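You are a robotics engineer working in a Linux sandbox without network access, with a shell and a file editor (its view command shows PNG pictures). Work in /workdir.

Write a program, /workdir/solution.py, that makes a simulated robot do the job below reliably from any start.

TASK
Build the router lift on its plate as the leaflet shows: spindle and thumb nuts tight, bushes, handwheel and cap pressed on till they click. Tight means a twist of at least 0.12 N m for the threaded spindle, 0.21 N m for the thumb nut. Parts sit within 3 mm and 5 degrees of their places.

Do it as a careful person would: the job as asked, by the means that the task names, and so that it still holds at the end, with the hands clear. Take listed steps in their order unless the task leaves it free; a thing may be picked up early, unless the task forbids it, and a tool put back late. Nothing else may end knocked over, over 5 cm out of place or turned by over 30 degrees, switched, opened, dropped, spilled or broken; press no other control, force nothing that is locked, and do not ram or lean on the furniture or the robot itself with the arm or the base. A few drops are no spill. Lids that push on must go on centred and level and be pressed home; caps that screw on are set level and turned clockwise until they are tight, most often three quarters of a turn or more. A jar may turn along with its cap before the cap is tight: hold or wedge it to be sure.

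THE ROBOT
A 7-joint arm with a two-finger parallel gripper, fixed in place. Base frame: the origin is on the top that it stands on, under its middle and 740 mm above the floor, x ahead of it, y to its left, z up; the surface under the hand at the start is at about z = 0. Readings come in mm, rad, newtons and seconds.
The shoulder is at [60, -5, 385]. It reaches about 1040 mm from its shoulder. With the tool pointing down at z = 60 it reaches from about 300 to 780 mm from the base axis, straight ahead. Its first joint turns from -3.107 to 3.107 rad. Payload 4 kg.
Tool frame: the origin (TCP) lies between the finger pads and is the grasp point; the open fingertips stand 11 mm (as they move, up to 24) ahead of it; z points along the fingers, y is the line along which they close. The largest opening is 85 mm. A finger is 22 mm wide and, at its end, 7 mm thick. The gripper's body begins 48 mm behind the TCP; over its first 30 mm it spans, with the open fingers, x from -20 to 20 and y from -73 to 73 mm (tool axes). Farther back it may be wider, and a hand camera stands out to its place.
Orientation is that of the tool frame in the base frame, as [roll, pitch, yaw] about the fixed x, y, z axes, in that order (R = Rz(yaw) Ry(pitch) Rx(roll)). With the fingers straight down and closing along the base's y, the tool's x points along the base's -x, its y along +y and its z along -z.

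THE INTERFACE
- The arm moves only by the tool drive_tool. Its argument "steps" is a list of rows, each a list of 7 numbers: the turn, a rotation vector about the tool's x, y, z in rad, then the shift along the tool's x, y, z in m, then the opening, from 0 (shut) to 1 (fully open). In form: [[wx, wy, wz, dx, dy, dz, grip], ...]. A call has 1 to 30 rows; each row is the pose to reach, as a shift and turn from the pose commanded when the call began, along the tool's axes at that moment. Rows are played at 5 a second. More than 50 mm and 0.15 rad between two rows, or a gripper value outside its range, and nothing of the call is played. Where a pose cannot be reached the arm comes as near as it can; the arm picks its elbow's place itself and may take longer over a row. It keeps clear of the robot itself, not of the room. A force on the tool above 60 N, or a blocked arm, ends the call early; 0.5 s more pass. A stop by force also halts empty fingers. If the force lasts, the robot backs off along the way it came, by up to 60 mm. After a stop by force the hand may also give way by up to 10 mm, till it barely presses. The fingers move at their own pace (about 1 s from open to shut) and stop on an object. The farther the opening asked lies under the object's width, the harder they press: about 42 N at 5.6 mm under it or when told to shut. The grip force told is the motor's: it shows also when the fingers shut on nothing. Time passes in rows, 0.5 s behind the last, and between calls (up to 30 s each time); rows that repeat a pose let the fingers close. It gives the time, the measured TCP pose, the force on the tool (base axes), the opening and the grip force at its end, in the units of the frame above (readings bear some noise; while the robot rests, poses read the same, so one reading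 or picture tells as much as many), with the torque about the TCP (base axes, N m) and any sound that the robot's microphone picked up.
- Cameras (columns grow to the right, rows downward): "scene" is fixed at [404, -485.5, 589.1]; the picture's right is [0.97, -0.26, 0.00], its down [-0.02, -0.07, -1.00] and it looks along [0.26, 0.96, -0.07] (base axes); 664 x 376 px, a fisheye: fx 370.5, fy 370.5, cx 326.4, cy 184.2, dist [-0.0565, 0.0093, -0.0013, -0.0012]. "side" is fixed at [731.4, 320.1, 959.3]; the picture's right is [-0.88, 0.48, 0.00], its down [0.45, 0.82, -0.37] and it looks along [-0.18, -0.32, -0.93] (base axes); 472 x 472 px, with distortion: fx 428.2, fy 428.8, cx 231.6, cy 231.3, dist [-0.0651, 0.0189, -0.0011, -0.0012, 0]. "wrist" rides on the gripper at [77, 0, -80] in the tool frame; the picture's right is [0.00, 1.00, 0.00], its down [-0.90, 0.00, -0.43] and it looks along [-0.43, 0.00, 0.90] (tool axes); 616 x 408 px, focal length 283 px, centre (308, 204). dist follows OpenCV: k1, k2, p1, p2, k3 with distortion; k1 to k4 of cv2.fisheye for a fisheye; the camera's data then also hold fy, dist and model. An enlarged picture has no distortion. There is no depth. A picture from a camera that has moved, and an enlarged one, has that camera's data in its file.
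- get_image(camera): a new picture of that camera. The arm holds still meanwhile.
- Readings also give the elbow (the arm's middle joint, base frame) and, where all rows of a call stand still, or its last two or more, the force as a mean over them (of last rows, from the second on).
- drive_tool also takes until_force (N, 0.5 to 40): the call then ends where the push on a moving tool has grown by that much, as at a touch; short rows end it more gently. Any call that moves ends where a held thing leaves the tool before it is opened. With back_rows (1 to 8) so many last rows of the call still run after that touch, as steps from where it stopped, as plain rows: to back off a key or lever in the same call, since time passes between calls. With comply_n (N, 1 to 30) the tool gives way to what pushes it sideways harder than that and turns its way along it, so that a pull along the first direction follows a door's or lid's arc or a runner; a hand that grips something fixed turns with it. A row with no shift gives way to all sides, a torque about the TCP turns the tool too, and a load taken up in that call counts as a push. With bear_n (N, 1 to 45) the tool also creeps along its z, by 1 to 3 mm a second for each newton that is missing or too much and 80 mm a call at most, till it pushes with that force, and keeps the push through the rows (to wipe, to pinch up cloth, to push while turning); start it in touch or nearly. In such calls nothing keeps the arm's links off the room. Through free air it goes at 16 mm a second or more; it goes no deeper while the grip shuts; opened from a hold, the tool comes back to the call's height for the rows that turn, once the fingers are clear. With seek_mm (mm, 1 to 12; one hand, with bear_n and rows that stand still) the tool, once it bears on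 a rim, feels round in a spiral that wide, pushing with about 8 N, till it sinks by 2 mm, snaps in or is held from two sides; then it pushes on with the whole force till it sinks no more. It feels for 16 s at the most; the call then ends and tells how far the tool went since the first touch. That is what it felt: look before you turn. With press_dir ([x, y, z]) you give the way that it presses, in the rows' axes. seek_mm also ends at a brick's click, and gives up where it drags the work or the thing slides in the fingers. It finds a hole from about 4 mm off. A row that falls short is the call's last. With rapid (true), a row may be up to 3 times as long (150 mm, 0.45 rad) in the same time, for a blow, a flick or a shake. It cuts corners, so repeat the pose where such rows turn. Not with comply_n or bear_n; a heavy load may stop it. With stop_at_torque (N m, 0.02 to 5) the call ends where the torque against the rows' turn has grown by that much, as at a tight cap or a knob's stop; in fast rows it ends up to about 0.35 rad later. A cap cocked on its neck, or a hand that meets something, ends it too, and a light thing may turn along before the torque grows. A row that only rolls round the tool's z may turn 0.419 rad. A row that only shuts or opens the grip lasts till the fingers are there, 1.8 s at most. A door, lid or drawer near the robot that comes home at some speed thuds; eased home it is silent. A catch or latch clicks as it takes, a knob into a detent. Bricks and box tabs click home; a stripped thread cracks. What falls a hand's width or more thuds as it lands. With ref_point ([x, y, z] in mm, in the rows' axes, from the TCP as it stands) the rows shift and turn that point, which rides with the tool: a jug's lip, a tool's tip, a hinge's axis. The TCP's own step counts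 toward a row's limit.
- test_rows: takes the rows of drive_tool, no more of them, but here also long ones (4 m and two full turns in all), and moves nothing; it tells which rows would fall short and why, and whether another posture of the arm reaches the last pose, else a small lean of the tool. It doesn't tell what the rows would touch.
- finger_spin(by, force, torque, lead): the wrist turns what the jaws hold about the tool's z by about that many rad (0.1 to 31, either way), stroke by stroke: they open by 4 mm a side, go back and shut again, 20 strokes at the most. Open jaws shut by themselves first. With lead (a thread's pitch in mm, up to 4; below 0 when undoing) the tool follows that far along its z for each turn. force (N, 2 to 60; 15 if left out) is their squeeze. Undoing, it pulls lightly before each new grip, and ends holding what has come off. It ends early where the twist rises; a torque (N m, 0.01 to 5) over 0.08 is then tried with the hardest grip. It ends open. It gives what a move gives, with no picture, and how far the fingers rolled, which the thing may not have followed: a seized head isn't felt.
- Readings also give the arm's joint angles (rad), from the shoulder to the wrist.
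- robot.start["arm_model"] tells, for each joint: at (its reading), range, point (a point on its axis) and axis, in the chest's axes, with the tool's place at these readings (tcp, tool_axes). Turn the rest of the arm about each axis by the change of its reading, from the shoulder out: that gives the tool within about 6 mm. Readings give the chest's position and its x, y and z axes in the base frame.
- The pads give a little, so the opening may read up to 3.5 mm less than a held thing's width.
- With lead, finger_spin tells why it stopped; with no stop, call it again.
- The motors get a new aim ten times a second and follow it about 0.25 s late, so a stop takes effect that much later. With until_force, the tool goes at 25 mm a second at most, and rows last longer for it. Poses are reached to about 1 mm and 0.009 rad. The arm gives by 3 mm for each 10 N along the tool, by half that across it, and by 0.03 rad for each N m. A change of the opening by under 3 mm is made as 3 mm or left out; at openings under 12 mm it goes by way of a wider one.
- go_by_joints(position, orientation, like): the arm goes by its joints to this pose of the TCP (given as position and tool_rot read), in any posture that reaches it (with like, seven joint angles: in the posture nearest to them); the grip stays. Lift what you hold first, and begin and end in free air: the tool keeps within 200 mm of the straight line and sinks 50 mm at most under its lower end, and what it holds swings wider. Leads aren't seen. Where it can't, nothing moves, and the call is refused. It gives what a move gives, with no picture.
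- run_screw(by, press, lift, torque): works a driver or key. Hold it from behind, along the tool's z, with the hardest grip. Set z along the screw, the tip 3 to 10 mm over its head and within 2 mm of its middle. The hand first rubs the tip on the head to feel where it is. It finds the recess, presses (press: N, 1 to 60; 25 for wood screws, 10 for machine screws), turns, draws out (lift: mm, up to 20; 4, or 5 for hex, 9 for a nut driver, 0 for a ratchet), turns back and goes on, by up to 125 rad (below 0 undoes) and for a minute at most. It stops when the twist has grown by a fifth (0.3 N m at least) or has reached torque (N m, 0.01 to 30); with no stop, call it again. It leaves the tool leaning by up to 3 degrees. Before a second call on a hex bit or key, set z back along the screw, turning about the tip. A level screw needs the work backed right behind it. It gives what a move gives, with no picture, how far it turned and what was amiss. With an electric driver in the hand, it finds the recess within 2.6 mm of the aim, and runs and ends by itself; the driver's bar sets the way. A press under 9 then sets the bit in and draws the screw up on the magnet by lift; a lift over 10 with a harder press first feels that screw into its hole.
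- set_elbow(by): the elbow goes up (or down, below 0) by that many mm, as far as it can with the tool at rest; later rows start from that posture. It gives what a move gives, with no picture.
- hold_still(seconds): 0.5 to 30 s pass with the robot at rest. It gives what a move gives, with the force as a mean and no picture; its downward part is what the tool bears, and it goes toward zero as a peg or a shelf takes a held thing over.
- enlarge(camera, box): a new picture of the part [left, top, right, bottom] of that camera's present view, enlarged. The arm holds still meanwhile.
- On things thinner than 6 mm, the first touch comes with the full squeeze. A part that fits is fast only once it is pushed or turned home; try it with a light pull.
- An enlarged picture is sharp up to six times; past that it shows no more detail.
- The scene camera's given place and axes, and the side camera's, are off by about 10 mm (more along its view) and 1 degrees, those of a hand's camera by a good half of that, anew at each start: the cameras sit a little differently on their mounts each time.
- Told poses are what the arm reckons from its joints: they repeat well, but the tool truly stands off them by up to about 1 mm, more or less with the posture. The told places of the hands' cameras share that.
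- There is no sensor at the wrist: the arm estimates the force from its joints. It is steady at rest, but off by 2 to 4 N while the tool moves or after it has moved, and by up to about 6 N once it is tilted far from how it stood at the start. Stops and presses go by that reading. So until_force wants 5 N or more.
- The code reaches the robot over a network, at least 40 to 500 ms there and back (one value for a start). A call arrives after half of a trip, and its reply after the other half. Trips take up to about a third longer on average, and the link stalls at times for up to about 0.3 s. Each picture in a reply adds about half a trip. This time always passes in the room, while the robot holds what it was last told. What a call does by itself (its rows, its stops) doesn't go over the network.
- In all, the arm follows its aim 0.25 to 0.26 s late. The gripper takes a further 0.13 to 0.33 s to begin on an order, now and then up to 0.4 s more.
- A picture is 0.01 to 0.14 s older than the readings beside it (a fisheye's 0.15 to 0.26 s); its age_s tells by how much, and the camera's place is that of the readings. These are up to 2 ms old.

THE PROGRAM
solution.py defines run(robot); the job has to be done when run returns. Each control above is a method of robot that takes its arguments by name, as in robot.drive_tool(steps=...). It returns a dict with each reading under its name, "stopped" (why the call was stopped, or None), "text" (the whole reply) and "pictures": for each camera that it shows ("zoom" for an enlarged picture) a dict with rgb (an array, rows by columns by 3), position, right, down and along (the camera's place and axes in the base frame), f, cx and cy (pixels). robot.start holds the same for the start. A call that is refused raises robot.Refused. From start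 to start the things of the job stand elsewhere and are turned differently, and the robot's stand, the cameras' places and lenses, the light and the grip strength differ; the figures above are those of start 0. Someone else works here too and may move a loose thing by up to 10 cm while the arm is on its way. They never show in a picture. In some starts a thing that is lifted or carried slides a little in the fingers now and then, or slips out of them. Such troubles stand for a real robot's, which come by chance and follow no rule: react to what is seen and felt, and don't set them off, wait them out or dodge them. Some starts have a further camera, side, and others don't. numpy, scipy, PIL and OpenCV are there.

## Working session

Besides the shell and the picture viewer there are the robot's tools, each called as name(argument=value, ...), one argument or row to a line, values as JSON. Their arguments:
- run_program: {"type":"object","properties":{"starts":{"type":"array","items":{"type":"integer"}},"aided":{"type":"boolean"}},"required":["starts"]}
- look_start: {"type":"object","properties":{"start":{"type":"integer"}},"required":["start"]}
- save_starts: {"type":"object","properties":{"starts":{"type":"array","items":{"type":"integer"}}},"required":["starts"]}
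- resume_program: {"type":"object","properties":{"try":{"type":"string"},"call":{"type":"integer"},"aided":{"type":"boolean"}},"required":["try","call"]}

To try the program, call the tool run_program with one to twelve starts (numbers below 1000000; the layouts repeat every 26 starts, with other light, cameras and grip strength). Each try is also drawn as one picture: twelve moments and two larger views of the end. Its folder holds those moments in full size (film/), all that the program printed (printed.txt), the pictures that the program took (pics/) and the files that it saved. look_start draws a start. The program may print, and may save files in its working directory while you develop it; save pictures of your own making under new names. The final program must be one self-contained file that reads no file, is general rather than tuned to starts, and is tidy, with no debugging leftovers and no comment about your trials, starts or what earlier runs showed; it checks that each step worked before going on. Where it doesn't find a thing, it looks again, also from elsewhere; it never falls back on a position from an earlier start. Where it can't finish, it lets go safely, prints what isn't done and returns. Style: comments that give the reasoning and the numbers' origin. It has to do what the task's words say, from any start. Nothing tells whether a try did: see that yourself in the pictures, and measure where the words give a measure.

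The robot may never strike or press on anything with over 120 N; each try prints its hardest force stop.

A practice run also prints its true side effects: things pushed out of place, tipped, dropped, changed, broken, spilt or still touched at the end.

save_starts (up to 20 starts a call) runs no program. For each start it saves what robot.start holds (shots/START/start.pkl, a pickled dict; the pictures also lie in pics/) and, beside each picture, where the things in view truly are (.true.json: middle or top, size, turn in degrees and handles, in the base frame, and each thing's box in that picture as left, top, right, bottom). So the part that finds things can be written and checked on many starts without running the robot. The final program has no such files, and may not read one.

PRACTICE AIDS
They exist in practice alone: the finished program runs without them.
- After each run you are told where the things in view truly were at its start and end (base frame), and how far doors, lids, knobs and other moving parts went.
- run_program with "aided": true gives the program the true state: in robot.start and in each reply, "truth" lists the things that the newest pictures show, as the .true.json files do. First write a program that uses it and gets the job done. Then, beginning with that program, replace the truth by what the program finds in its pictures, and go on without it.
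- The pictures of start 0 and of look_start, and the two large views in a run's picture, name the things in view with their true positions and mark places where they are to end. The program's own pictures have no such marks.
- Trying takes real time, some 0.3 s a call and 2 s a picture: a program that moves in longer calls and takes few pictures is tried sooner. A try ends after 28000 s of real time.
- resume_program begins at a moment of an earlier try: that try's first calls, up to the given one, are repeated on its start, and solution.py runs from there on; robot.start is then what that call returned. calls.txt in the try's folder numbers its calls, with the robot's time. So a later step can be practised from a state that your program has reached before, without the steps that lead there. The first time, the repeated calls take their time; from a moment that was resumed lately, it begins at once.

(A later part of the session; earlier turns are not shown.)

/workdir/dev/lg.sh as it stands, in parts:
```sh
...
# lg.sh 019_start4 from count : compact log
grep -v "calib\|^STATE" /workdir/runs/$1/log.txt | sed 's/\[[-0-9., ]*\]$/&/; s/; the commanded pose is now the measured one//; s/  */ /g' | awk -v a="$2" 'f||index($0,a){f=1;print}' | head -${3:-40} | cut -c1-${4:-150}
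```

View /workdir/tmp/m.png

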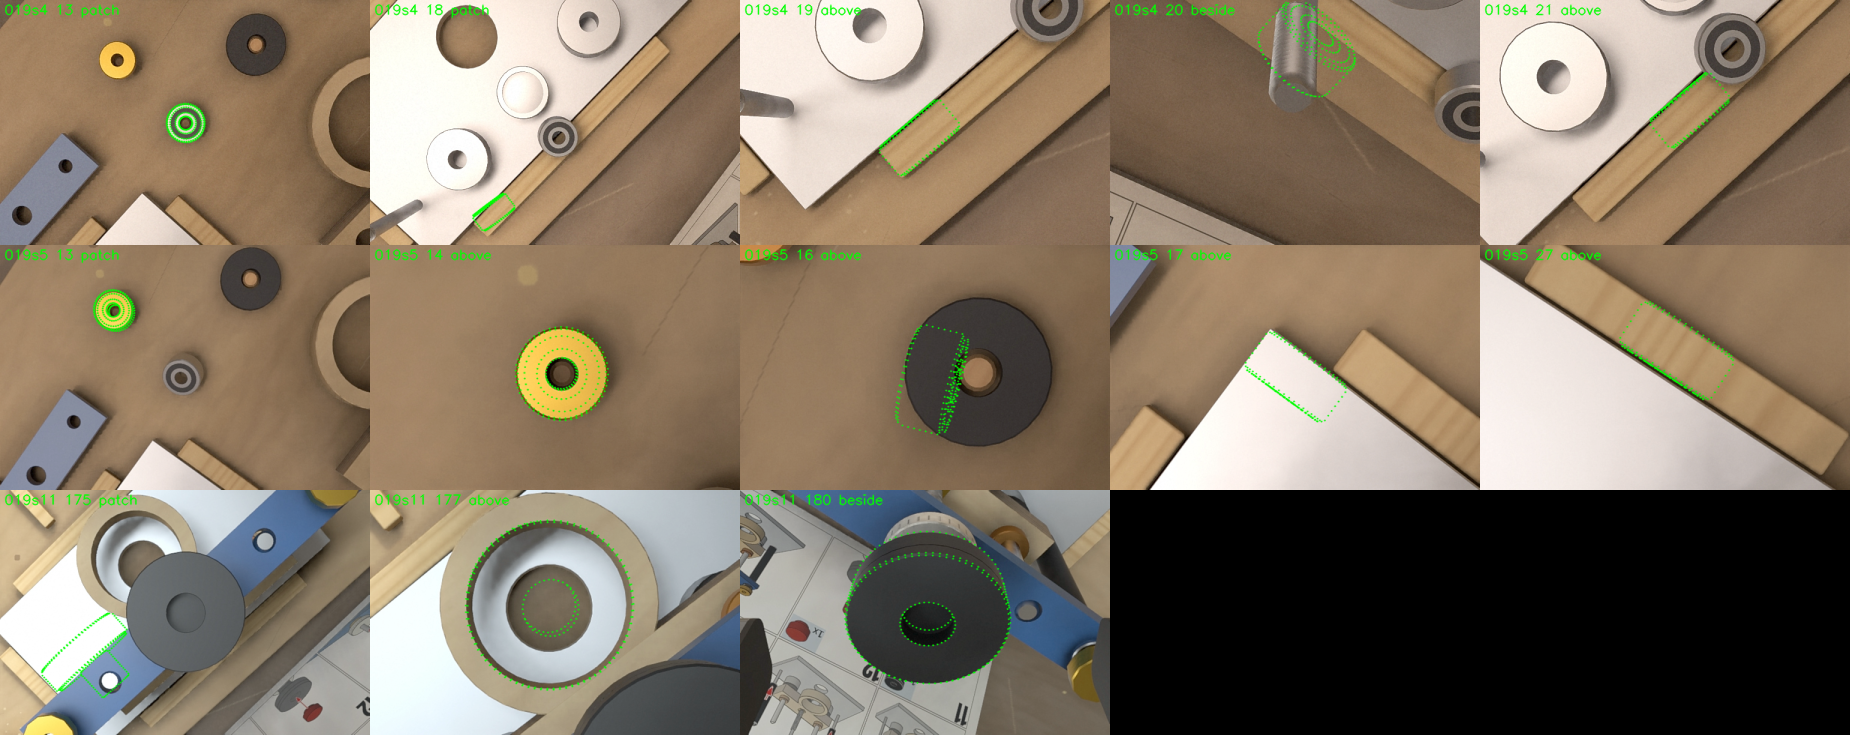

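```bash
cd /workdir/dev; for s in 6 30 9; do echo "== $s"; grep "STEP\|TROUBLE\|beside\|gripped\|thud" ../runs/019_start$s/log.txt | sed 's/; the commanded.*//; s/  */ /g' | awk '/STEP/{st=$0;p=0;next} /TROUBLE/{if(!p)print st;p=1} p{print}' | head -42| cut -c1-110; done
```

```text
== 6
STEP 0 thrust bearing call 22 t 33.4 real 0
TROUBLE forced drop
[15] c43 beside [1.714] [-173.728 -147.918 6.384] 0.005
[17] c49 gripped 26.0 36.6 0.0 6.45
STEP 3 rubber buffer call 97 t 175.8 real 159
TROUBLE forced drop
[44] c118 beside [1.96] [-230.257 -92.779 4.346] 0.005
[46] c124 gripped 35.9 34.3 0.0 7.0
TROUBLE it finds no way in
[64] c158 beside [1.959] [-228.991 -91.923 4.382] 0.008
[66] c164 gripped 35.7 37.0 0.0 7.0
TROUBLE it finds no way in
[84] c198 beside [1.959] [-227.427 -91.108 4.351] 0.007
[86] c204 gripped 35.7 36.8 0.0 7.0
TROUBLE it finds no way in
[106] c240 beside [1.951] [-225.688 -90.115 4.401] 0.005
[108] c246 gripped 35.9 33.7 0.0 7.0
TROUBLE it finds no way in
[126] c280 beside [1.927] [-224.348 -88.919 4.452] 0.011
[128] c286 gripped 35.7 36.5 0.0 7.0
TROUBLE it finds no way in
[148] c322 beside [1.754] [-222.813 -85.46 5.188] 0.01
[150] c328 gripped 35.3 36.8 0.0 7.0
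STEP 6 bush call 393 t 1089.0 real 1974
TROUBLE forced drop
[191] c414 beside [1.771 0.657] [-232.826 -212.585 14.231] 0.01
[193] c420 gripped 24.8 36.9 0.3 9.951
STEP 12 brass collar call 553 t 1563.3 real 2477
TROUBLE forced drop
[259] c574 beside [1.796 1.085] [-198.457 -151.512 8.942] 0.016
[261] c580 gripped 23.1 37.1 0.05 6.497
STEP 13 pillar washer call 591 t 1637.4 real 2524
TROUBLE forced drop
TROUBLE the arm stopped: out of reach
TROUBLE the arm stopped: out of reach
TROUBLE the arm stopped: out of reach
TROUBLE the arm stopped: out of reach
TROUBLE the arm stopped: out of reach
TROUBLE the arm stopped: out of reach
TROUBLE the arm stopped: out of reach
TROUBLE the arm stopped: out of reach
TROUBLE the arm stopped: out of reach
== 30
STEP 7 bush call 152 t 310.5 real 369
TROUBLE forced drop
[71] c173 beside [1.367 0.634] [-342.622 -161.426 13.418] 1.453
TROUBLE the fingers met something
[75] c186 beside [1.284 0.566] [-342.44 -161.244 13.922] 1.443
[77] c192 gripped 23.1 38.9 0.6 24.407
[82] c208 beside [1.685 0.62 ] [ -2.63 -214.423 11.056] 1.434
[84] c214 gripped 23.1 38.7 0.95 24.953
[87] c227 beside [1.858 0.918] [ -0.672 -214.829 14.495] 0.004
[89] c233 gripped 24.8 38.0 0.0 10.0
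STEP 12 brass collar call 338 t 858.6 real 1147
TROUBLE forced drop
 <351 drive_tool> heard: thud, thud [0.054, 1.183, -0.07, 1.805, -0.101, -1.047, 0.086]
[140] c359 beside [0.576 0.275] [-171.033 -297.94 31.584] 1.612
[143] c365 beside [0.432 0.537] [-111.885 -245.998 43.315] 1.8
[153] c385 beside [0.644 0.504] [ -2.225 -101.666 2.445] 1.512
[157] c393 beside [0.331 0.274] [ -51.872 -286.763 17.255] 1.364
[172] c423 beside [0.319 0.521] [ 30.216 -55.349 108.138] 1.517
[192] c463 beside [0.274 0.303] [-35.268 143.34 96.68 ] 1.41
[194] c467 beside [0.352 0.405] [ -0.158 129.461 161.126] 1.53
[213] c505 beside [0.519 0.534] [296.418 69.961 14.092] 1.503
[215] c509 beside [0.46 0.634] [259.228 71.895 6.117] 1.354
== 9
STEP 1 guide rod call 40 t 81.8 real 106
TROUBLE the arm stopped: out of reach
[23] c63 beside [0.773] [191.336 40.119 59.512] 0.079
[25] c67 beside [0.519] [231.741 49.936 30.839] 1.814
[27] c71 beside [0.549] [175.284 53.3 61.445] 0.43
[37] c91 beside [0.249] [43.527 48.156 43.35 ] 0.764
[39] c95 beside [0.261] [52.769 47.51 52.832] 0.431
[41] c99 beside [0.374] [35.824 44.028 34.565] 0.861
[43] c103 beside [0.255] [ 49.778 -102.944 25.541] 0.423
[58] c133 beside [0.786] [-12.587 43.021 68.644] 1.561
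[60] c137 beside [0.851] [13.514 43.081 42.84 ] 1.582
[62] c141 beside [0.282] [ -26.582 -109.825 31.005] 1.248
[64] c145 beside [0.248] [33.89 40.587 39.915] 1.132
TROUBLE the arm stopped: out of reach
[87] c193 beside [0.455] [196.623 59.025 54.044] 0.363
[89] c197 beside [0.558] [234.35 49.419 33.113] 1.819
[100] c219 beside [0.562] [41.037 42.185 54.441] 0.612
[102] c223 beside [0.272] [54.223 46.736 37.231] 0.469
[104] c227 beside [0.26] [ 50.322 -103.419 31.082] 0.44
[106] c231 beside [1.248] [24.942 45.713 1.954] 1.572
TROUBLE the fingers met something
[110] c244 beside [0.5] [29.812 41.959 43.529] 0.977
[112] c248 beside [0.449] [-6.291 43.244 47.873] 1.338
[114] c252 beside [0.565] [35.839 43.352 56.354] 1.163
[124] c272 beside [0.629] [ -31.587 -103.316 33.984] 1.531
[126] c276 beside [0.607] [ 6.704 -106.608 42.444] 1.5
[128] c280 beside [0.299] [ -19.638 -112.47 36.206] 1.316
[130] c284 beside [0.276] [ 36.059 -112.02 85.746] 0.779
[147] c318 beside [0.852] [-235.883 75.294 8.356] 1.577
TROUBLE the arm stopped: stopped in row 19: the arm was blocked (upper arm on something outside)
[150] c326 beside [0.417] [-6.968 42.976 47.537] 1.352
[152] c330 beside [0.558] [ 19.942 42.855 101.471] 0.866
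[154] c334 beside [0.367] [35.519 43.932 54.772] 1.124
[164] c354 beside [1.034] [ -33.341 -106.623 42.926] 1.565
[166] c360 gripped 0.0 29.2 0.0 11.544
TROUBLE the fingers shut on nothing
[169] c368 beside [0.344] [ -31.262 -109.276 24.481] 1.248
[171] c372 beside [1.125] [ -20.701 -107.55 41.456] 1.565
[173] c378 gripped 0.0 31.3 0.0 11.547
TROUBLE the fingers shut on nothing
[176] c386 beside [0.307] [ -39.773 -115.401 46.617] 0.524
[178] c390 beside [0.332] [ -26.649 -117.13 42.769] 0.828
```

```bash
cd /workdir/dev; ls -la; wc -l p*.py dbg.py t9.py; cat mk.sh; cat p1_base.py
```

```text
total 248
drwxr-xr-x 3 agent agent  4096 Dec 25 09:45 .
drwxr-xr-x 9 agent agent  4096 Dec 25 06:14 ..
-rw-r--r-- 1 agent agent  1706 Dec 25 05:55 c0.py
-rw-r--r-- 1 agent agent  1781 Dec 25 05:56 c1.py
-rw-r--r-- 1 agent agent   667 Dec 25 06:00 c2.py
-rw-r--r-- 1 agent agent  1797 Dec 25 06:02 c3.py
-rw-r--r-- 1 agent agent   434 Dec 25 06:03 c4.py
-rw-r--r-- 1 agent agent  2530 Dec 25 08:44 dbg.py
-rw-r--r-- 1 agent agent  1398 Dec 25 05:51 e1.py
-rw-r--r-- 1 agent agent  1949 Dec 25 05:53 e2.py
-rw-r--r-- 1 agent agent  2174 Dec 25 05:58 e3.py
-rw-r--r-- 1 agent agent   167 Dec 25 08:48 ed.py
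-rw-r--r-- 1 agent agent  2562 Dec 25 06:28 g1.py
-rw-r--r-- 1 agent agent   403 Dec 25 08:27 g2.py
-rw-r--r-- 1 agent agent   872 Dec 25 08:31 g3.py
-rw-r--r-- 1 agent agent   343 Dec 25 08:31 g4.py
-rw-r--r-- 1 agent agent   661 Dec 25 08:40 g5.py
-rw-r--r-- 1 agent agent   672 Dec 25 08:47 g6.py
-rw-r--r-- 1 agent agent   633 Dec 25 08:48 g7.py
-rwxr-xr-x 1 agent agent   276 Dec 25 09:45 lg.sh
-rw-r--r-- 1 agent agent  2209 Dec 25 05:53 lib0.py
-rw-r--r-- 1 agent agent   184 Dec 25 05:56 m0.npy
-rwxr-xr-x 1 agent agent   116 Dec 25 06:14 mk.sh
-rw-r--r-- 1 agent agent   658 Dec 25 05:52 mont.py
-rw-r--r-- 1 agent agent  3190 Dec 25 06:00 off.py
-rw-r--r-- 1 agent agent  1073 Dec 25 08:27 ol.py
drwxr-xr-x 2 agent agent  4096 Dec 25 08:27 old1
-rw-r--r-- 1 agent agent  7813 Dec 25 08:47 p1_base.py
-rw-r--r-- 1 agent agent 13179 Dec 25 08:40 p2_vision.py
-rw-r--r-- 1 agent agent  4385 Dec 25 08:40 p3_plate.py
-rw-r--r-- 1 agent agent  6564 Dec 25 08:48 p4_parts.py
-rw-r--r-- 1 agent agent 14975 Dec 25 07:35 p5_job.old
-rw-r--r-- 1 agent agent 34158 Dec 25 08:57 p5_job.py
-rw-r--r-- 1 agent agent   852 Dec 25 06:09 r1.py
-rw-r--r-- 1 agent agent   321 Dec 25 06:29 s1.py
-rw-r--r-- 1 agent agent  1126 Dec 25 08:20 show.py
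-rw-r--r-- 1 agent agent  1628 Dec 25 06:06 t1.py
-rw-r--r-- 1 agent agent  1852 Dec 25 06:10 t2.py
-rw-r--r-- 1 agent agent   688 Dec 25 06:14 t3.py
-rw-r--r-- 1 agent agent  1941 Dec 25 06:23 t4.py
-rw-r--r-- 1 agent agent  1143 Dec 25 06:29 t5.py
-rw-r--r-- 1 agent agent  1320 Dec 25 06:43 t6.py
-rw-r--r-- 1 agent agent  1397 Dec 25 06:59 t7.py
-rw-r--r-- 1 agent agent   883 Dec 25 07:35 t8.py
-rw-r--r-- 1 agent agent  1470 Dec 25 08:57 t9.py
  199 p1_base.py
  268 p2_vision.py
   80 p3_plate.py
  116 p4_parts.py
  644 p5_job.py
   53 dbg.py
   30 t9.py
 1390 total
#!/bin/bash
cd /workdir/dev; cat p[0-9]_*.py dbg.py $1 > ../solution.py; python3 -m py_compile ../solution.py; date
"""Builds the router lift on its plate, step by step as the leaflet shows."""
import re
from collections import namedtuple
from itertools import product
from operator import itemgetter

import cv2
import numpy as np
from scipy.optimize import least_squares
from scipy.spatial.transform import Rotation

first = itemgetter(0)

# ---------------------------------------------------------------- poses (4 x 4, mm and rad)


def frame(position=(0, 0, 0), turn=(0, 0, 0)):
    """A pose from a position and a rotation vector or matrix."""
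    pose = np.eye(4)
    turn = np.asarray(turn, float)
    pose[:3, :3] = turn if turn.ndim == 2 else Rotation.from_rotvec(turn).as_matrix()
    pose[:3, 3] = position
    return pose


def shift(x=0.0, y=0.0, z=0.0):
    return frame((x, y, z))


def spin(angle):
    return frame(turn=(0, 0, angle))


def inverse(pose):
    return frame(-pose[:3, :3].T @ pose[:3, 3], pose[:3, :3].T)


def apply(pose, points):
    return np.asarray(points, float) @ pose[:3, :3].T + pose[:3, 3]


def turn_of(pose):
    return Rotation.from_matrix(pose[:3, :3]).as_rotvec()


def heading(pose):
    """The direction of a pose's x axis, seen from above."""
    return np.arctan2(pose[1, 0], pose[0, 0])


def slant(pose):
    """The angle between a pose's z axis and the vertical."""
    return np.arccos(min(1.0, abs(pose[2, 2])))


def level(angle):
    """The level unit vector with this heading."""
    return np.array([np.cos(angle), np.sin(angle), 0.0])


def wrap(angle):
    return (angle + np.pi) % (2 * np.pi) - np.pi


def between(start, end, share):
    """The pose that lies this share of the straight way from one pose to another."""
    step = inverse(start) @ end
    return start @ frame(step[:3, 3] * share, turn_of(step) * share)


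def tool_down(position, yaw, lean=0.0):
    """Fingers down and the camera towards `yaw`; they lean about their closing line,
    the tips going towards the camera's side for lean > 0."""
    return shift(*position) @ spin(yaw) @ frame(turn=(np.pi, 0, 0)) @ frame(turn=(0, lean, 0))


def lean_of(tool):
    return np.arcsin(tool[2, 0])


def at_height(pose, z):
    return shift(z=z - pose[2, 3]) @ pose


# ---------------------------------------------------------------- the arm

FULL_OPENING = 85.0
# The hand camera in the tool frame, as told: columns right, down, along; pitched by 25.5 degrees.
TOLD_MOUNT = frame((77, 0, -79.5)) @ frame(turn=(0, np.radians(-25.5), 0)) @ spin(np.pi / 2)


class Trouble(Exception):
    """A step did not work out."""


def fingertip(opening):
    """How far the tips stand ahead of the TCP. They swing on 57 mm links: 11 mm ahead when
    open, 24 mm when shut."""
    return np.sqrt(57.15 ** 2 - (opening / 2 - 5.5) ** 2) - 32.6


class Arm:
    """Moves the tool through absolute poses. drive_tool counts from the pose last commanded,
    which is not told, so that pose is tracked as `aim`."""

    def __init__(self, robot):
        self.robot = robot
        self.opening, self.mount = FULL_OPENING, TOLD_MOUNT
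        self.clicked = self.dropped = False
        self.whole_picture = robot.get_image(camera="wrist")["pictures"]["wrist"]
        self.take(robot.start)
        self.aim = self.pose

    def take(self, reply):
        self.reply = reply
        self.pose = frame(reply["position"], Rotation.from_euler("xyz", reply["tool_rot"]).as_matrix())
        self.width, self.joints = reply["grip_width"], reply["joint angles"]
        self.clicked |= bool(re.search("heard:.*(snap|click)", reply["text"]))
        self.dropped |= "left the tool" in reply["text"]
        return reply

    def call(self, name, **arguments):
        """Any control that moves the arm by itself; the aim is then where the tool stands."""
        try:
            reply = self.take(getattr(self.robot, name)(**arguments))
        except self.robot.Refused as refusal:
            raise Trouble(f"{name} was refused: {refusal}") from None
        self.aim = self.pose
        return reply

    def play(self, poses, **options):
        """Plays poses as rows, 30 to a call. Tells whether a touch that was asked for ended them."""
        grip = float(np.clip(self.opening / FULL_OPENING, 0, 1))
        for begin in range(0, len(poses), 30):
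            path = [self.aim] + poses[begin:begin + 30]
            steps = [inverse(self.aim) @ pose for pose in path[1:]]
            rows = [[*turn_of(step).tolist(), *(step[:3, 3] / 1000).tolist(), grip] for step in steps]
            reply = self.call("drive_tool", steps=rows, **options)
            stopped = reply["stopped"] or ("out of reach" if "out of reach" in reply["text"] else None)
            if not stopped:
                self.aim = path[-1]
            elif "until_force" in options and "force" in stopped:
                # After a touch the commanded pose lies on the rows' line, as far along as the tool got.
                passed = [between(a, b, share) for a, b in zip(path, path[1:]) for share in np.linspace(0, 1, 21)]
                self.aim = min(passed, key=lambda pose: np.linalg.norm(pose[:3, 3] - self.pose[:3, 3]))
                return True
            else:
                raise Trouble(f"the arm stopped: {stopped}")
        return False

    def rows(self, goals, step):
        """Poses along straight lines through the goals, at most `step` mm and 0.12 rad apart.
        The last is repeated, so that the arm comes to rest."""
        poses, last = [], self.aim
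        for goal in goals:
            way = inverse(last) @ goal
            count = int(np.ceil(max(np.linalg.norm(way[:3, 3]) / step, np.linalg.norm(turn_of(way)) / 0.12, 1)))
            poses += [between(last, goal, (k + 1) / count) for k in range(count)]
            last = goal
        return poses + [last]

    def move(self, *goals, step=40.0):
        """A move through free air."""
        self.play(self.rows(goals, step))
        # Readings scatter by 0.3 mm: a difference of that size corrects the tracked aim only by half.
        small = np.linalg.norm(self.aim[:3, 3] - self.pose[:3, 3]) < 1
        self.aim = between(self.aim, self.pose, 0.5 if small else 1)

    def feel(self, goal, step, force=7.0):
        """A move that ends at a touch. Tells whether there was one."""
        return self.play(self.rows([goal], step), until_force=force)

    def seek(self):
        """Bears down on a rim and feels round for the hole."""
        still = [0.0] * 6 + [self.opening / FULL_OPENING]
        self.call("drive_tool", steps=[still] * 2, bear_n=10, seek_mm=4, press_dir=(-self.aim[2, :3]).tolist())

    def set_opening(self, opening):
        self.opening = min(opening, FULL_OPENING)
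        self.play([self.aim] * 2)

    def look(self, points=None, margin=8.0):
        """A picture from the hand camera, enlarged round these points (base frame) if given."""
        if points is None:
            picture = self.robot.get_image(camera="wrist")["pictures"]["wrist"]
        else:
            whole = self.whole_picture
            height, width = whole["rgb"].shape[:2]
            seen = apply(inverse(self.pose @ self.mount), points)
            depth = np.maximum(seen[:, 2:], 20)
            pixels = seen[:, :2] / depth * whole["f"] + (whole["cx"], whole["cy"])
            low = (pixels - margin * whole["f"] / depth).min(0)
            high = (pixels + margin * whole["f"] / depth).max(0)
            # Past six times an enlargement shows nothing new.
            size = np.array([width, height]) * np.clip(max((high - low) / (width, height)), 1 / 6, 0.99)
            corner = np.clip((low + high - size) / 2, 0, (width, height) - size)
            box = [int(v) for v in (*corner, *(corner + size))]
            picture = self.robot.enlarge(camera="wrist", box=box)["pictures"]["zoom"]
        return View(picture, self.mount)
```

```bash
cd /workdir/dev; cat p2_vision.py
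```

```text
# ---------------------------------------------------------------- seeing: edges against outlines


class Outline:
    """Points on a thing's sharp edges, with the edges' directions."""

    def __init__(self, points, tangents):
        self.points, self.tangents = np.asarray(points, float), np.asarray(tangents, float)

    def moved(self, pose):
        return Outline(apply(pose, self.points), self.tangents @ pose[:3, :3].T)

    def only(self, keep):
        return Outline(self.points[keep], self.tangents[keep])

    def seen_from(self, eye):
        return self


def circle(radius, z, x=0.0, y=0.0):
    count = int(np.clip(4 * radius, 32, 80))
    angle = (np.arange(count) + 0.5) * 2 * np.pi / count
    cos, sin, flat = np.cos(angle), np.sin(angle), np.zeros(count)
    return Outline(np.c_[x + radius * cos, y + radius * sin, z + flat], np.c_[-sin, cos, flat])


def line(start, end, spacing):
    start, end = np.array(start, float), np.array(end, float)
    length = np.linalg.norm(end - start)
    count = max(2, int(length / spacing))
    share = (np.arange(count)[:, None] + 0.5) / count
    return Outline(start + share * (end - start), np.tile((end - start) / length, (count, 1)))


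def polygon(corners, z, spacing=4.0):
    return join(line((*corners[k - 1], z), (*corners[k], z), spacing) for k in range(len(corners)))


def rectangle(x0, x1, y0, y1, z):
    return polygon([(x0, y0), (x1, y0), (x1, y1), (x0, y1)], z)


def join(outlines):
    outlines = list(outlines)
    return Outline(np.vstack([one.points for one in outlines]), np.vstack([one.tangents for one in outlines]))


def blur(image, sigma):
    return cv2.GaussianBlur(image, (0, 0), sigma)


def sample(image, pixels):
    """Values between pixels; zero outside the image."""
    flat = pixels.reshape(-1, pixels.shape[-2], 2).astype(np.float32)
    values = cv2.remap(image, flat[..., 0], flat[..., 1], cv2.INTER_LINEAR)
    return values.reshape(pixels.shape[:-1] + image.shape[2:])


def edge_field(tones):
    """Each pixel's edge as (cos, sin) of twice its direction, scaled by the contrast round about.
    So faint and strong edges count alike, and it doesn't matter which side is the brighter: on
    bare metal that changes with every view. Also returns the gradient that grain alone makes."""
    gx, gy = (cv2.Sobel(tones, cv2.CV_32F, dx, 1 - dx, scale=0.125) for dx in (1, 0))
    xx, yy, xy = (gx * gx).sum(2), (gy * gy).sum(2), (gx * gy).sum(2)
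    energy = xx + yy
    grain = max(float(np.sqrt(np.median(np.append(energy[energy > 0], 0)))), 0.015)
    field = np.dstack([xx - yy, 2 * xy]) / (blur(energy, 2.5) + (3 * grain) ** 2)[..., None]
    return field.astype(np.float32), grain


def doubled(normals):
    return np.c_[normals[:, 0] ** 2 - normals[:, 1] ** 2, 2 * normals[:, 0] * normals[:, 1]]


class View:
    """One picture of the hand camera, with the tool's pose at that moment."""

    def __init__(self, picture, mount):
        self.rgb = picture["rgb"]
        axes = np.array([picture["right"], picture["down"], picture["along"]], float).T
        # The picture tells its pose more finely than the joint readings do.
        self.tool = frame(picture["position"], Rotation.from_matrix(axes).as_matrix()) @ inverse(TOLD_MOUNT)
        self.camera = self.tool @ mount
        self.focal = picture["f"]
        self.centre = np.array([picture["cx"], picture["cy"]]) - 0.5
        # The root evens out the grain of dark and bright places.
        self.tones = blur(np.sqrt(self.rgb.astype(np.float32) + 4), 0.9)
        self.field, self.grain = edge_field(self.tones)

    def project(self, points, camera=None):
        seen = apply(inverse(self.camera if camera is None else camera), points)
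        return seen[..., :2] / np.maximum(seen[..., 2:], 1.0) * self.focal + self.centre

    def inside(self, pixels, border=3):
        height, width = self.rgb.shape[:2]
        return ((pixels >= border) & (pixels < (width - border, height - border))).all(-1)

    def pixels_per_mm(self, points):
        return self.focal / max(float(np.median(apply(inverse(self.camera), points)[..., 2])), 20.0)

    def outline_of(self, thing, pose):
        """The edges of a thing at this pose that lie in the picture, in its own frame.
        Edges that run towards the camera have no direction there and are left out."""
        eye = apply(inverse(pose), self.camera[:3, 3])
        outline = thing.seen_from(eye)
        rays = outline.points - eye
        across = abs((rays * outline.tangents).sum(1)) < 0.96 * np.linalg.norm(rays, axis=1)
        return outline.only(across & self.inside(self.project(apply(pose, outline.points))))

    def trace(self, outline):
        """Where an outline (base frame) shows, and its unit normals there."""
        pixels = self.project(outline.points)
        along = self.project(outline.points + 0.1 * outline.tangents) - pixels
        along /= np.linalg.norm(along, axis=1, keepdims=True) + 1e-12
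        return pixels, np.c_[along[:, 1], -along[:, 0]]

    def edges_near(self, outline, reach):
        """For each point the clearest edge within `reach` mm that runs its way:
        (where, normal, whether there is one)."""
        pixels, normals = self.trace(outline)
        span = max(reach * self.pixels_per_mm(outline.points), 1.5)
        offsets = np.arange(-np.ceil(span) - 1, np.ceil(span) + 1.1, 0.5)
        probes = pixels[:, None] + normals[:, None] * offsets[:, None]
        slope = np.linalg.norm(np.gradient(sample(self.tones, probes), 0.5, axis=1), axis=2)
        aligned = (sample(self.field, probes) * doubled(normals)[:, None]).sum(2)
        left, middle, right = slope[:, :-2], slope[:, 1:-1], slope[:, 2:]
        peak = (middle >= left) & (middle > right) & (middle > 2.5 * self.grain) & (aligned[:, 1:-1] > 0.2)
        worth = np.sqrt(middle) * peak * np.exp(-(offsets[1:-1] / span) ** 2) * (abs(offsets[1:-1]) <= span)
        rows, best = np.arange(len(pixels)), worth.argmax(1)
        a, b, c = left[rows, best], middle[rows, best], right[rows, best]
        offset = offsets[1:-1][best] + 0.25 * np.clip((a - c) / (a - 2 * b + c - 1e-9), -1, 1)
        found = (worth[rows, best] > 0) & self.inside(pixels, span + 3)
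        return pixels + normals * offset[:, None], normals, found

    def share(self, thing, pose):
        """How much of a thing's outline lies on edges, to a quarter of a mm or a pixel."""
        outline = self.outline_of(thing, pose).moved(pose)
        if len(outline.points) < FEWEST_POINTS:
            return 0.0
        near = max(0.25 * self.pixels_per_mm(outline.points), 0.8)
        edges, _, found = self.edges_near(outline, 0.3)
        return float(np.mean(found & (np.linalg.norm(edges - self.project(outline.points), axis=1) < near)))

    def from_above(self, centre, half, grid):
        """The edge field of a square of the level plane through `centre`, as a map."""
        steps = np.arange(-half, half + 1) * grid
        x, y = np.meshgrid(centre[0] + steps, centre[1] + steps)
        pixels = self.project(np.dstack([x, y, np.full(x.shape, centre[2])]))
        fine = self.pixels_per_mm([centre]) * grid
        tones = sample(blur(self.tones, 0.4 * fine) if fine > 1.5 else self.tones, pixels)
        valid = cv2.erode(self.inside(pixels).astype(np.uint8), np.ones((5, 5), np.uint8))
        return blur(edge_field(tones)[0] * valid[..., None], 0.8)


FEWEST_POINTS = 20


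def nudged(pose, change, axes=None):
    """A pose shifted along, and turned about, the axes of a frame (its own, if none is given)."""
    axes = pose if axes is None else axes
    return axes @ frame(change[:3], change[3:]) @ inverse(axes) @ pose


def softened(misses, knee):
    """Misses for least squares: beyond the knee they grow only slowly, so wrong edges weigh little."""
    return np.sign(misses) * np.sqrt(np.log1p((misses / knee) ** 2)) * knee


def minimise(costs, values, rounds=15):
    """Least squares in steps from the given values, which are in units of their expected errors."""
    return values + least_squares(lambda step: costs(values + step), np.zeros(len(values)), max_nfev=rounds).x


def scan(view, thing, attitudes, centre, span, grid, count):
    """The best places for a thing within `span` of a centre, as (score, pose). Each attitude is
    a pose of the thing about that centre; its outline, cast from the camera onto the level plane
    through the centre, is slid over the picture's map of that plane."""
    eye, stencils = view.camera[:3, 3], []
    for attitude in attitudes:
        pose = shift(*centre) @ attitude
        outline = thing.seen_from(apply(inverse(pose), eye)).moved(pose)
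        here, ahead = (eye[:2] + (points - eye)[:, :2] * (centre[2] - eye[2]) / (points - eye)[:, 2:]
                       for points in (outline.points, outline.points + outline.tangents))
        # An edge weighs as much as it is long on the map.
        lengths = np.linalg.norm(ahead - here, axis=1) + 1e-6
        weights = -doubled(ahead - here) / lengths[:, None] / (lengths.sum() + FEWEST_POINTS)
        stencils.append((np.round((here - centre[:2]) / grid).astype(int), weights))
    margin, half = max(int(abs(cells).max()) for cells, _ in stencils), int(span / grid)
    field = view.from_above(centre, half + margin, grid)
    best = np.full((2 * half + 1,) * 2, -1, np.float32)
    which = np.zeros(best.shape, int)
    for index, (cells, weights) in enumerate(stencils):
        stencil = np.zeros((2 * margin + 1, 2 * margin + 1, 2), np.float32)
        np.add.at(stencil, (cells[:, 1] + margin, cells[:, 0] + margin), weights)
        score = cv2.matchTemplate(field, stencil, cv2.TM_CCORR)
        which[score > best] = index
        best = np.maximum(best, score)
    found = []
    for _ in range(count):
        row, column = np.unravel_index(best.argmax(), best.shape)
        place = np.add(centre, ((column - half) * grid, (row - half) * grid, 0))
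        found.append((float(best[row, column]), shift(*place) @ attitudes[which[row, column]]))
        cv2.circle(best, (int(column), int(row)), 3, -1.0, -1)
    return found


def sweep(view, thing, pose, spans, pitch, axes=None):
    """Tries a thing's outline on a grid of nudges of its pose, up to `spans` (3 shifts, 3 turns),
    so fine that its points move by `pitch` mm from one to the next. Returns the best pose."""
    outline = view.outline_of(thing, pose)
    if len(outline.points) < FEWEST_POINTS:
        return pose
    pixels, normals = view.trace(outline.moved(pose))
    scale = view.pixels_per_mm(apply(pose, outline.points))
    motions, grids = [], []
    for axis in np.flatnonzero(spans):
        change = np.eye(6)[axis] * spans[axis]
        motion = (view.project(apply(nudged(pose, change, axes), outline.points))
                  - view.project(apply(nudged(pose, -change, axes), outline.points))) / 2
        steps = int(np.ceil(np.linalg.norm(motion, axis=1).max() / scale / pitch))
        motions.append(motion / spans[axis])
        grids.append(np.linspace(-spans[axis], spans[axis], 2 * steps + 1))
    changes = np.stack(np.meshgrid(*grids), -1).reshape(-1, len(grids))
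    field = blur(view.field, max(0.6 * pitch * scale, 0.5))
    wanted, motions = doubled(normals), np.array(motions)
    scores = np.concatenate([
        (sample(field, pixels + np.tensordot(changes[k:k + 4000], motions, 1)) * wanted).sum((1, 2))
        for k in range(0, len(changes), 4000)])
    best = np.zeros(6)
    best[np.flatnonzero(spans)] = changes[scores.argmax()]
    return nudged(pose, best, axes)


def refine(views, thing, pose, doubts, reaches=(0.6, 0.4, 0.3), prior=None, axes=None):
    """Fits a thing's pose to the edges near its outline, within shrinking reaches (mm). `doubts`
    tells how far each of the six nudges may be expected to go from the prior pose (0: not at all)."""
    doubts = np.asarray(doubts, float)
    free = np.flatnonzero(doubts)
    prior = pose if prior is None else prior
    axes = prior if axes is None else axes

    def posed(values):
        change = np.zeros(6)
        change[free] = values * doubts[free]
        return nudged(prior, change, axes)

    away = inverse(axes) @ pose @ inverse(prior) @ axes
    values = np.r_[away[:3, 3], turn_of(away)][free] / doubts[free]
    for reach in reaches:
        pose, sights = posed(values), []
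        for view in views:
            outline = view.outline_of(thing, pose)
            if len(outline.points) >= FEWEST_POINTS:
                edges, normals, found = view.edges_near(outline.moved(pose), reach)
                scale = view.pixels_per_mm(apply(pose, outline.points))
                sights.append((view, outline.points[found], edges[found], normals[found] / scale))

        def costs(trial):
            # A point that misses by 0.3 mm costs as much as a nudge by one doubt.
            moved = posed(trial)
            misses = [((view.project(apply(moved, points)) - edges) * normals).sum(1)
                      for view, points, edges, normals in sights]
            return np.concatenate([softened(miss, reach / 3) / 0.3 for miss in misses] + [trial])

        values = minimise(costs, values)
    return posed(values)
```

```bash
cd /workdir/dev; cat p3_plate.py p4_parts.py
```

```text
# ---------------------------------------------------------------- the plate and the camera's mount
# Sizes were measured with the hand camera. The plate's frame has its origin on the spindle's
# axis, level with the board that the kit lies on; x runs along the row of studs and bosses, and
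# y points away from the router's hole, towards the leaflet.

BOARD_Z, PLATE_TOP = 20.0, 10.0
ROD_X, STUD_X = 60.0, 105.0
PLATE_RINGS = join([circle(20.1, PLATE_TOP, 0, -52), circle(13.3, 22), circle(16.4, 22)]
                   + [circle(radius, 30, x) for x in (-ROD_X, ROD_X) for radius in (6.25, 19.35)])
PLATE = join([PLATE_RINGS, rectangle(-125, 125, -100, 35, PLATE_TOP)])


def plate_in(view, spot):
    """The likeliest pose of the plate in a picture from high above a spot, as (share, pose)."""
    attitudes = [frame((0, 0, -PLATE_TOP), (0, 0, yaw)) for yaw in np.radians(np.arange(0, 360, 2))]
    fits = []
    for _, rough in scan(view, PLATE, attitudes, np.r_[spot, BOARD_Z + PLATE_TOP], 350, 2.5, 5):
        pose = refine([view], PLATE, rough, (10, 10, 10, 0, 0, 0.05), (8, 5, 3, 2))
        fits.append((view.share(PLATE, pose), pose))
    return max(fits, key=first)


def find_plate(arm):
    """The plate's rough pose. Looks from further places until it shows."""
    for azimuth, radius in ((0, 540), (0.5, 520), (-0.5, 520), (0, 400), (0, 650), (1.1, 500), (-1.1, 500)):
        spot = radius * level(azimuth)[:2]
        overhead = tool_down((*spot, 430), azimuth, 0.3)
        # The plain posture: elbow up in the arm's plane, and the last joint in mid range.
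        arm.call("go_by_joints", position=overhead[:3, 3].tolist(), like=[azimuth, 0.4, 0, 1.3, 0, 1.1, 0],
                 orientation=Rotation.from_matrix(overhead[:3, :3]).as_euler("xyz").tolist())
        view = arm.look()
        share, pose = plate_in(view, spot)
        note("plate", view, PLATE, pose, share)
        if share > 0.45:
            return pose
    raise Trouble("the plate is not to be seen")


def calibrate(arm, plate):
    """Finds the hand camera's true mount (it is off by up to 10 mm) and the plate's exact pose.
    Turning the hand shows the camera's place across the tool, a second height its direction,
    and leaning its place along the tool. Returns the plate's pose."""
    # Expected errors: the mount's as told; the plate's of a first sight, but it lies level.
    doubts = np.array([8, 8, 8, 0.02, 0.02, 0.02, 30, 30, 10, 0.002, 0.002, 0.1])
    state, sights = np.zeros(12), []

    def unpack(values):
        return nudged(TOLD_MOUNT, values[:6] * doubts[:6]), nudged(plate, values[6:] * doubts[6:])

    def costs(values):
        mount, pose = unpack(values)
        points = apply(pose, PLATE.points)
        misses = np.concatenate([((view.project(points, view.tool @ mount) - edges) * normals).sum(1)[found] / scale
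                                 for view, scale, edges, normals, found in sights])
        return np.r_[softened(misses, 0.4) / 1.2, values]

    ahead = np.arctan2(plate[1, 3], plate[0, 3])
    stations = ((0, 290, 0), (1.5, 290, 0), (1.5, 185, 0), (0.75, 185, 0.4), (0, 185, 0),
                (0, 200, -0.3), (-0.75, 185, 0.4), (-1.5, 185, 0), (-1.5, 290, 0))
    for yaw, height, lean in stations:
        pose = unpack(state)[1]
        spot = apply(pose, (0, -20, height)) - height * np.tan(lean) / 2 * level(ahead + yaw)
        arm.move(tool_down(spot, ahead + yaw, lean))
        known = len(sights) > 2
        view = arm.look(apply(pose, PLATE_RINGS.points), 8 if known else 25)
        seen = sweep(view, PLATE, pose, (6, 6, 0, 0, 0, 0) if known else (24, 24, 0, 0, 0, 0.03), 1.0)
        seen = refine([view], PLATE, seen, (3, 3, 8, 0.02, 0.02, 0.02), (2.5, 1.5, 0.8, 0.5))
        seen = refine([view], PLATE_RINGS, seen, (1, 1, 1, 0.005, 0.005, 0.005), (0.5,))
        note("calib", view, PLATE, seen, view.share(PLATE_RINGS, seen), (inverse(pose) @ seen)[:3, 3])
        if view.share(PLATE_RINGS, seen) > 0.35:
            placed = PLATE.moved(seen)
            sights.append((view, view.pixels_per_mm(placed.points), *view.edges_near(placed, 0.5)))
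            state = minimise(costs, state, 25)
            arm.mount = unpack(state)[0]
    if len(sights) < 6:
        raise Trouble("the plate shows too poorly to calibrate the camera")
    plate = unpack(state)[1]
    return frame(plate[:3, 3], (0, 0, heading(plate)))


# ---------------------------------------------------------------- the parts


class Round:
    """A turned part. Its frame stands on the middle of its foot, with z up its axis.

    profile: the corners (radius, z) of its outside, from foot to top.
    bore: (radius, from z, to z) of its hole; marks: further rings that show on its faces.
    band: (from z, to z) of where the fingers take it. Their tips go no lower, as they would meet
    what it is set on, unless `deepest` tells how low they may go."""

    middle, lean, is_bar = (0, 0), 0.0, False

    def __init__(self, name, profile, band, bore=None, marks=(), either_way=False, deepest=None):
        self.name, self.band, self.bore, self.either_way = name, band, bore, either_way
        self.profile, self.deepest = np.array(profile, float), band[0] if deepest is None else deepest
        self.radius, self.height = self.profile.max(0)
        self.width = 2 * self.radius_at(np.mean(band))
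        self.thinnest = min(self.width, self.height)
        self.mouth_radius = bore[0] if bore else self.radius
        rings = [corner for corner in profile if corner[0] > 0] + list(marks)
        if bore:
            rings += [(bore[0], z) for z in bore[1:]]
        self.rings = join(circle(*ring) for ring in rings)
        self.hull = self.rings.points

    def radius_at(self, z):
        return np.interp(z, self.profile[:, 1], self.profile[:, 0], left=0, right=0)

    def seen_from(self, eye):
        """Its rings and flanks, as far as it doesn't hide them itself."""
        towards, distance = np.arctan2(eye[1], eye[0]), np.hypot(eye[0], eye[1])
        pieces = [self.rings]
        for (radius, low), (above, high) in zip(self.profile, self.profile[1:]):
            if radius == above < distance and high > low:
                for angle in towards + np.arccos(radius / distance) * np.array([-1, 1]):
                    spot = (radius * np.cos(angle), radius * np.sin(angle))
                    pieces.append(line((*spot, low), (*spot, high), 1.5))
        outline = join(pieces)
        rays = eye - outline.points
        rays /= np.linalg.norm(rays, axis=1, keepdims=True)
        probes = outline.points[:, None] + rays[:, None] * np.geomspace(0.4, self.height + 2 * self.radius, 18)[:, None]
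        out, z = np.hypot(probes[..., 0], probes[..., 1]), probes[..., 2]
        solid = out < self.radius_at(z) - 0.03
        if self.bore:
            solid &= (out > self.bore[0] + 0.03) | (z < self.bore[1]) | (z > self.bore[2])
        return outline.only(~solid.any(1))

    def attitudes(self):
        """Every way it may lie, tilt by tilt, so finely that its ends move 2.5 mm from one to the next."""
        size = np.hypot(self.radius, self.height / 2)
        for tilt in np.radians(np.arange(0, 91 if self.either_way else 181, 15)):
            count = max(1, int(2 * np.pi * np.sin(tilt) * size / 2.5))
            yield [spin(2 * np.pi * k / count) @ frame(turn=(0, tilt, 0)) for k in range(count)]


class Bar:
    """A flat part that is taken across its width, at `middle`. Its frame is the plate's when it
    is in place, lifted to its underside."""

    is_bar = True

    def __init__(self, name, top, middle, width, band, either_way, lean=0.0):
        self.name, self.top, self.middle, self.width, self.band = name, top, middle, width, band
        self.either_way, self.lean, self.height = either_way, lean, top.points[0, 2]
        self.thinnest, self.deepest, self.mouth_radius = width, band[0], 11
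        self.hull = np.vstack([top.points, top.points * (1, 1, 0)])
        self.radius = np.hypot(*top.points[:, :2].T).max()

    def seen_from(self, eye):
        return self.top

    def attitudes(self):
        yield [spin(angle) for angle in np.arange(0, np.pi if self.either_way else 2 * np.pi, 2.5 / self.radius)]


def barrel(radius, low, high, bevel=(0.6, 0.6)):
    """The corners of a cylinder whose edges are bevelled by (width, height)."""
    return [(radius - bevel[0], low), (radius, low + bevel[1]), (radius, high - bevel[1]), (radius - bevel[0], high)]


def carriage_top(z=22):
    ring, edge = circle(42.6, z, 0, -52), rectangle(-83, 83, -19, 26, z)
    sixths = np.arange(6) * np.pi / 3
    hexagons = [polygon(radius * np.c_[np.sin(sixths), np.cos(sixths)], z, 1.5) for radius in (11.1, 6.25)]
    return join([circle(9.25, z, -ROD_X), circle(9.25, z, ROD_X), circle(32.35, z, 0, -52), *hexagons,
                 ring.only(ring.points[:, 1] < -21),
                 edge.only((edge.points[:, 1] > -19) | (abs(edge.points[:, 0]) > 28))])


def bridge_top(z=10):
    holes = ((4.56, -STUD_X), (6.68, -ROD_X), (8.2, 0), (6.68, ROD_X), (4.56, STUD_X))
    return join([rectangle(-120, 120, -16, 16, z)] + [circle(radius, z, x) for radius, x in holes])


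BEARING = Round("thrust bearing", barrel(12.95, 0, 12), (5.5, 11.4), (4.48, 0, 12),
                [(radius, z) for radius in (6.97, 10.45) for z in (0, 12)], either_way=True)
ROD = Round("guide rod", barrel(5.99, 0, 118, (1.5, 2.5)), (96, 115), either_way=True)
BUFFER = Round("rubber buffer", barrel(19.92, 0, 8), (1, 7.4), (6.55, 0, 8), either_way=True)
BUSH = Round("bush", barrel(8.96, 0, 20)[:2] + [(8.96, 20)] + barrel(12.5, 20, 28), (20.6, 27.4), (6.3, 0, 28), deepest=18)
SPINDLE = Round("threaded spindle", [(2.8, 0), (3.98, 2), (3.98, 27.5), (5.97, 29.5), (5.97, 91), (3.98, 93),
                                     (3.98, 143), (2.8, 145)], (78, 90))
TUBE = Round("pillar tube", barrel(8.96, 0, 108), (86, 107), (4.55, 0, 108), either_way=True)
COLLAR = Round("brass collar", barrel(7.97, 0, 10)[:2] + [(7.97, 10)] + barrel(11.95, 10, 18), (11.5, 17.4), (4.25, 0, 18))
WASHER = Round("pillar washer", barrel(10.95, 0, 3), (0.6, 2.4), (4.4, 0, 3), either_way=True, deepest=-2.5)
SCALE = Round("scale ring", barrel(19.95, 0, 9), (2, 8.4), (4.4, 0, 9), either_way=True)
NUT = Round("thumb nut", [(8.5, 0), (8.5, 4)] + barrel(14.65, 4, 14), (4, 13.4), (4.2, 0, 14))
WHEEL = Round("handwheel", [(10.7, 0), (10.7, 20)] + barrel(27.95, 20, 35), (21, 34.4), (9.3, 27, 35))
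CAP = Round("hub cap", [(9, 0), (9, 4), (12.98, 4), (12.98, 13), (0, 16)], (5.5, 13))
CARRIAGE = Bar("carriage", carriage_top(), (0, 2.3), 47.8, (11, 22), either_way=False, lean=0.15)
BRIDGE = Bar("bridge", bridge_top(), (0, 0), 32, (2, 10), either_way=True)
CUP = Round("cup", [(16.95, 10), (16.95, 21.4), (16.4, 22)], (10, 21), (13.3, 18, 22))
BOSS = Round("boss", [(19.92, 10), (19.92, 29.4), (19.35, 30)], (10, 29), (6.25, 10, 30))
STUD = Round("stud", [(3.95, 10), (3.95, 138.5), (3.05, 140)], (10, 138))
```

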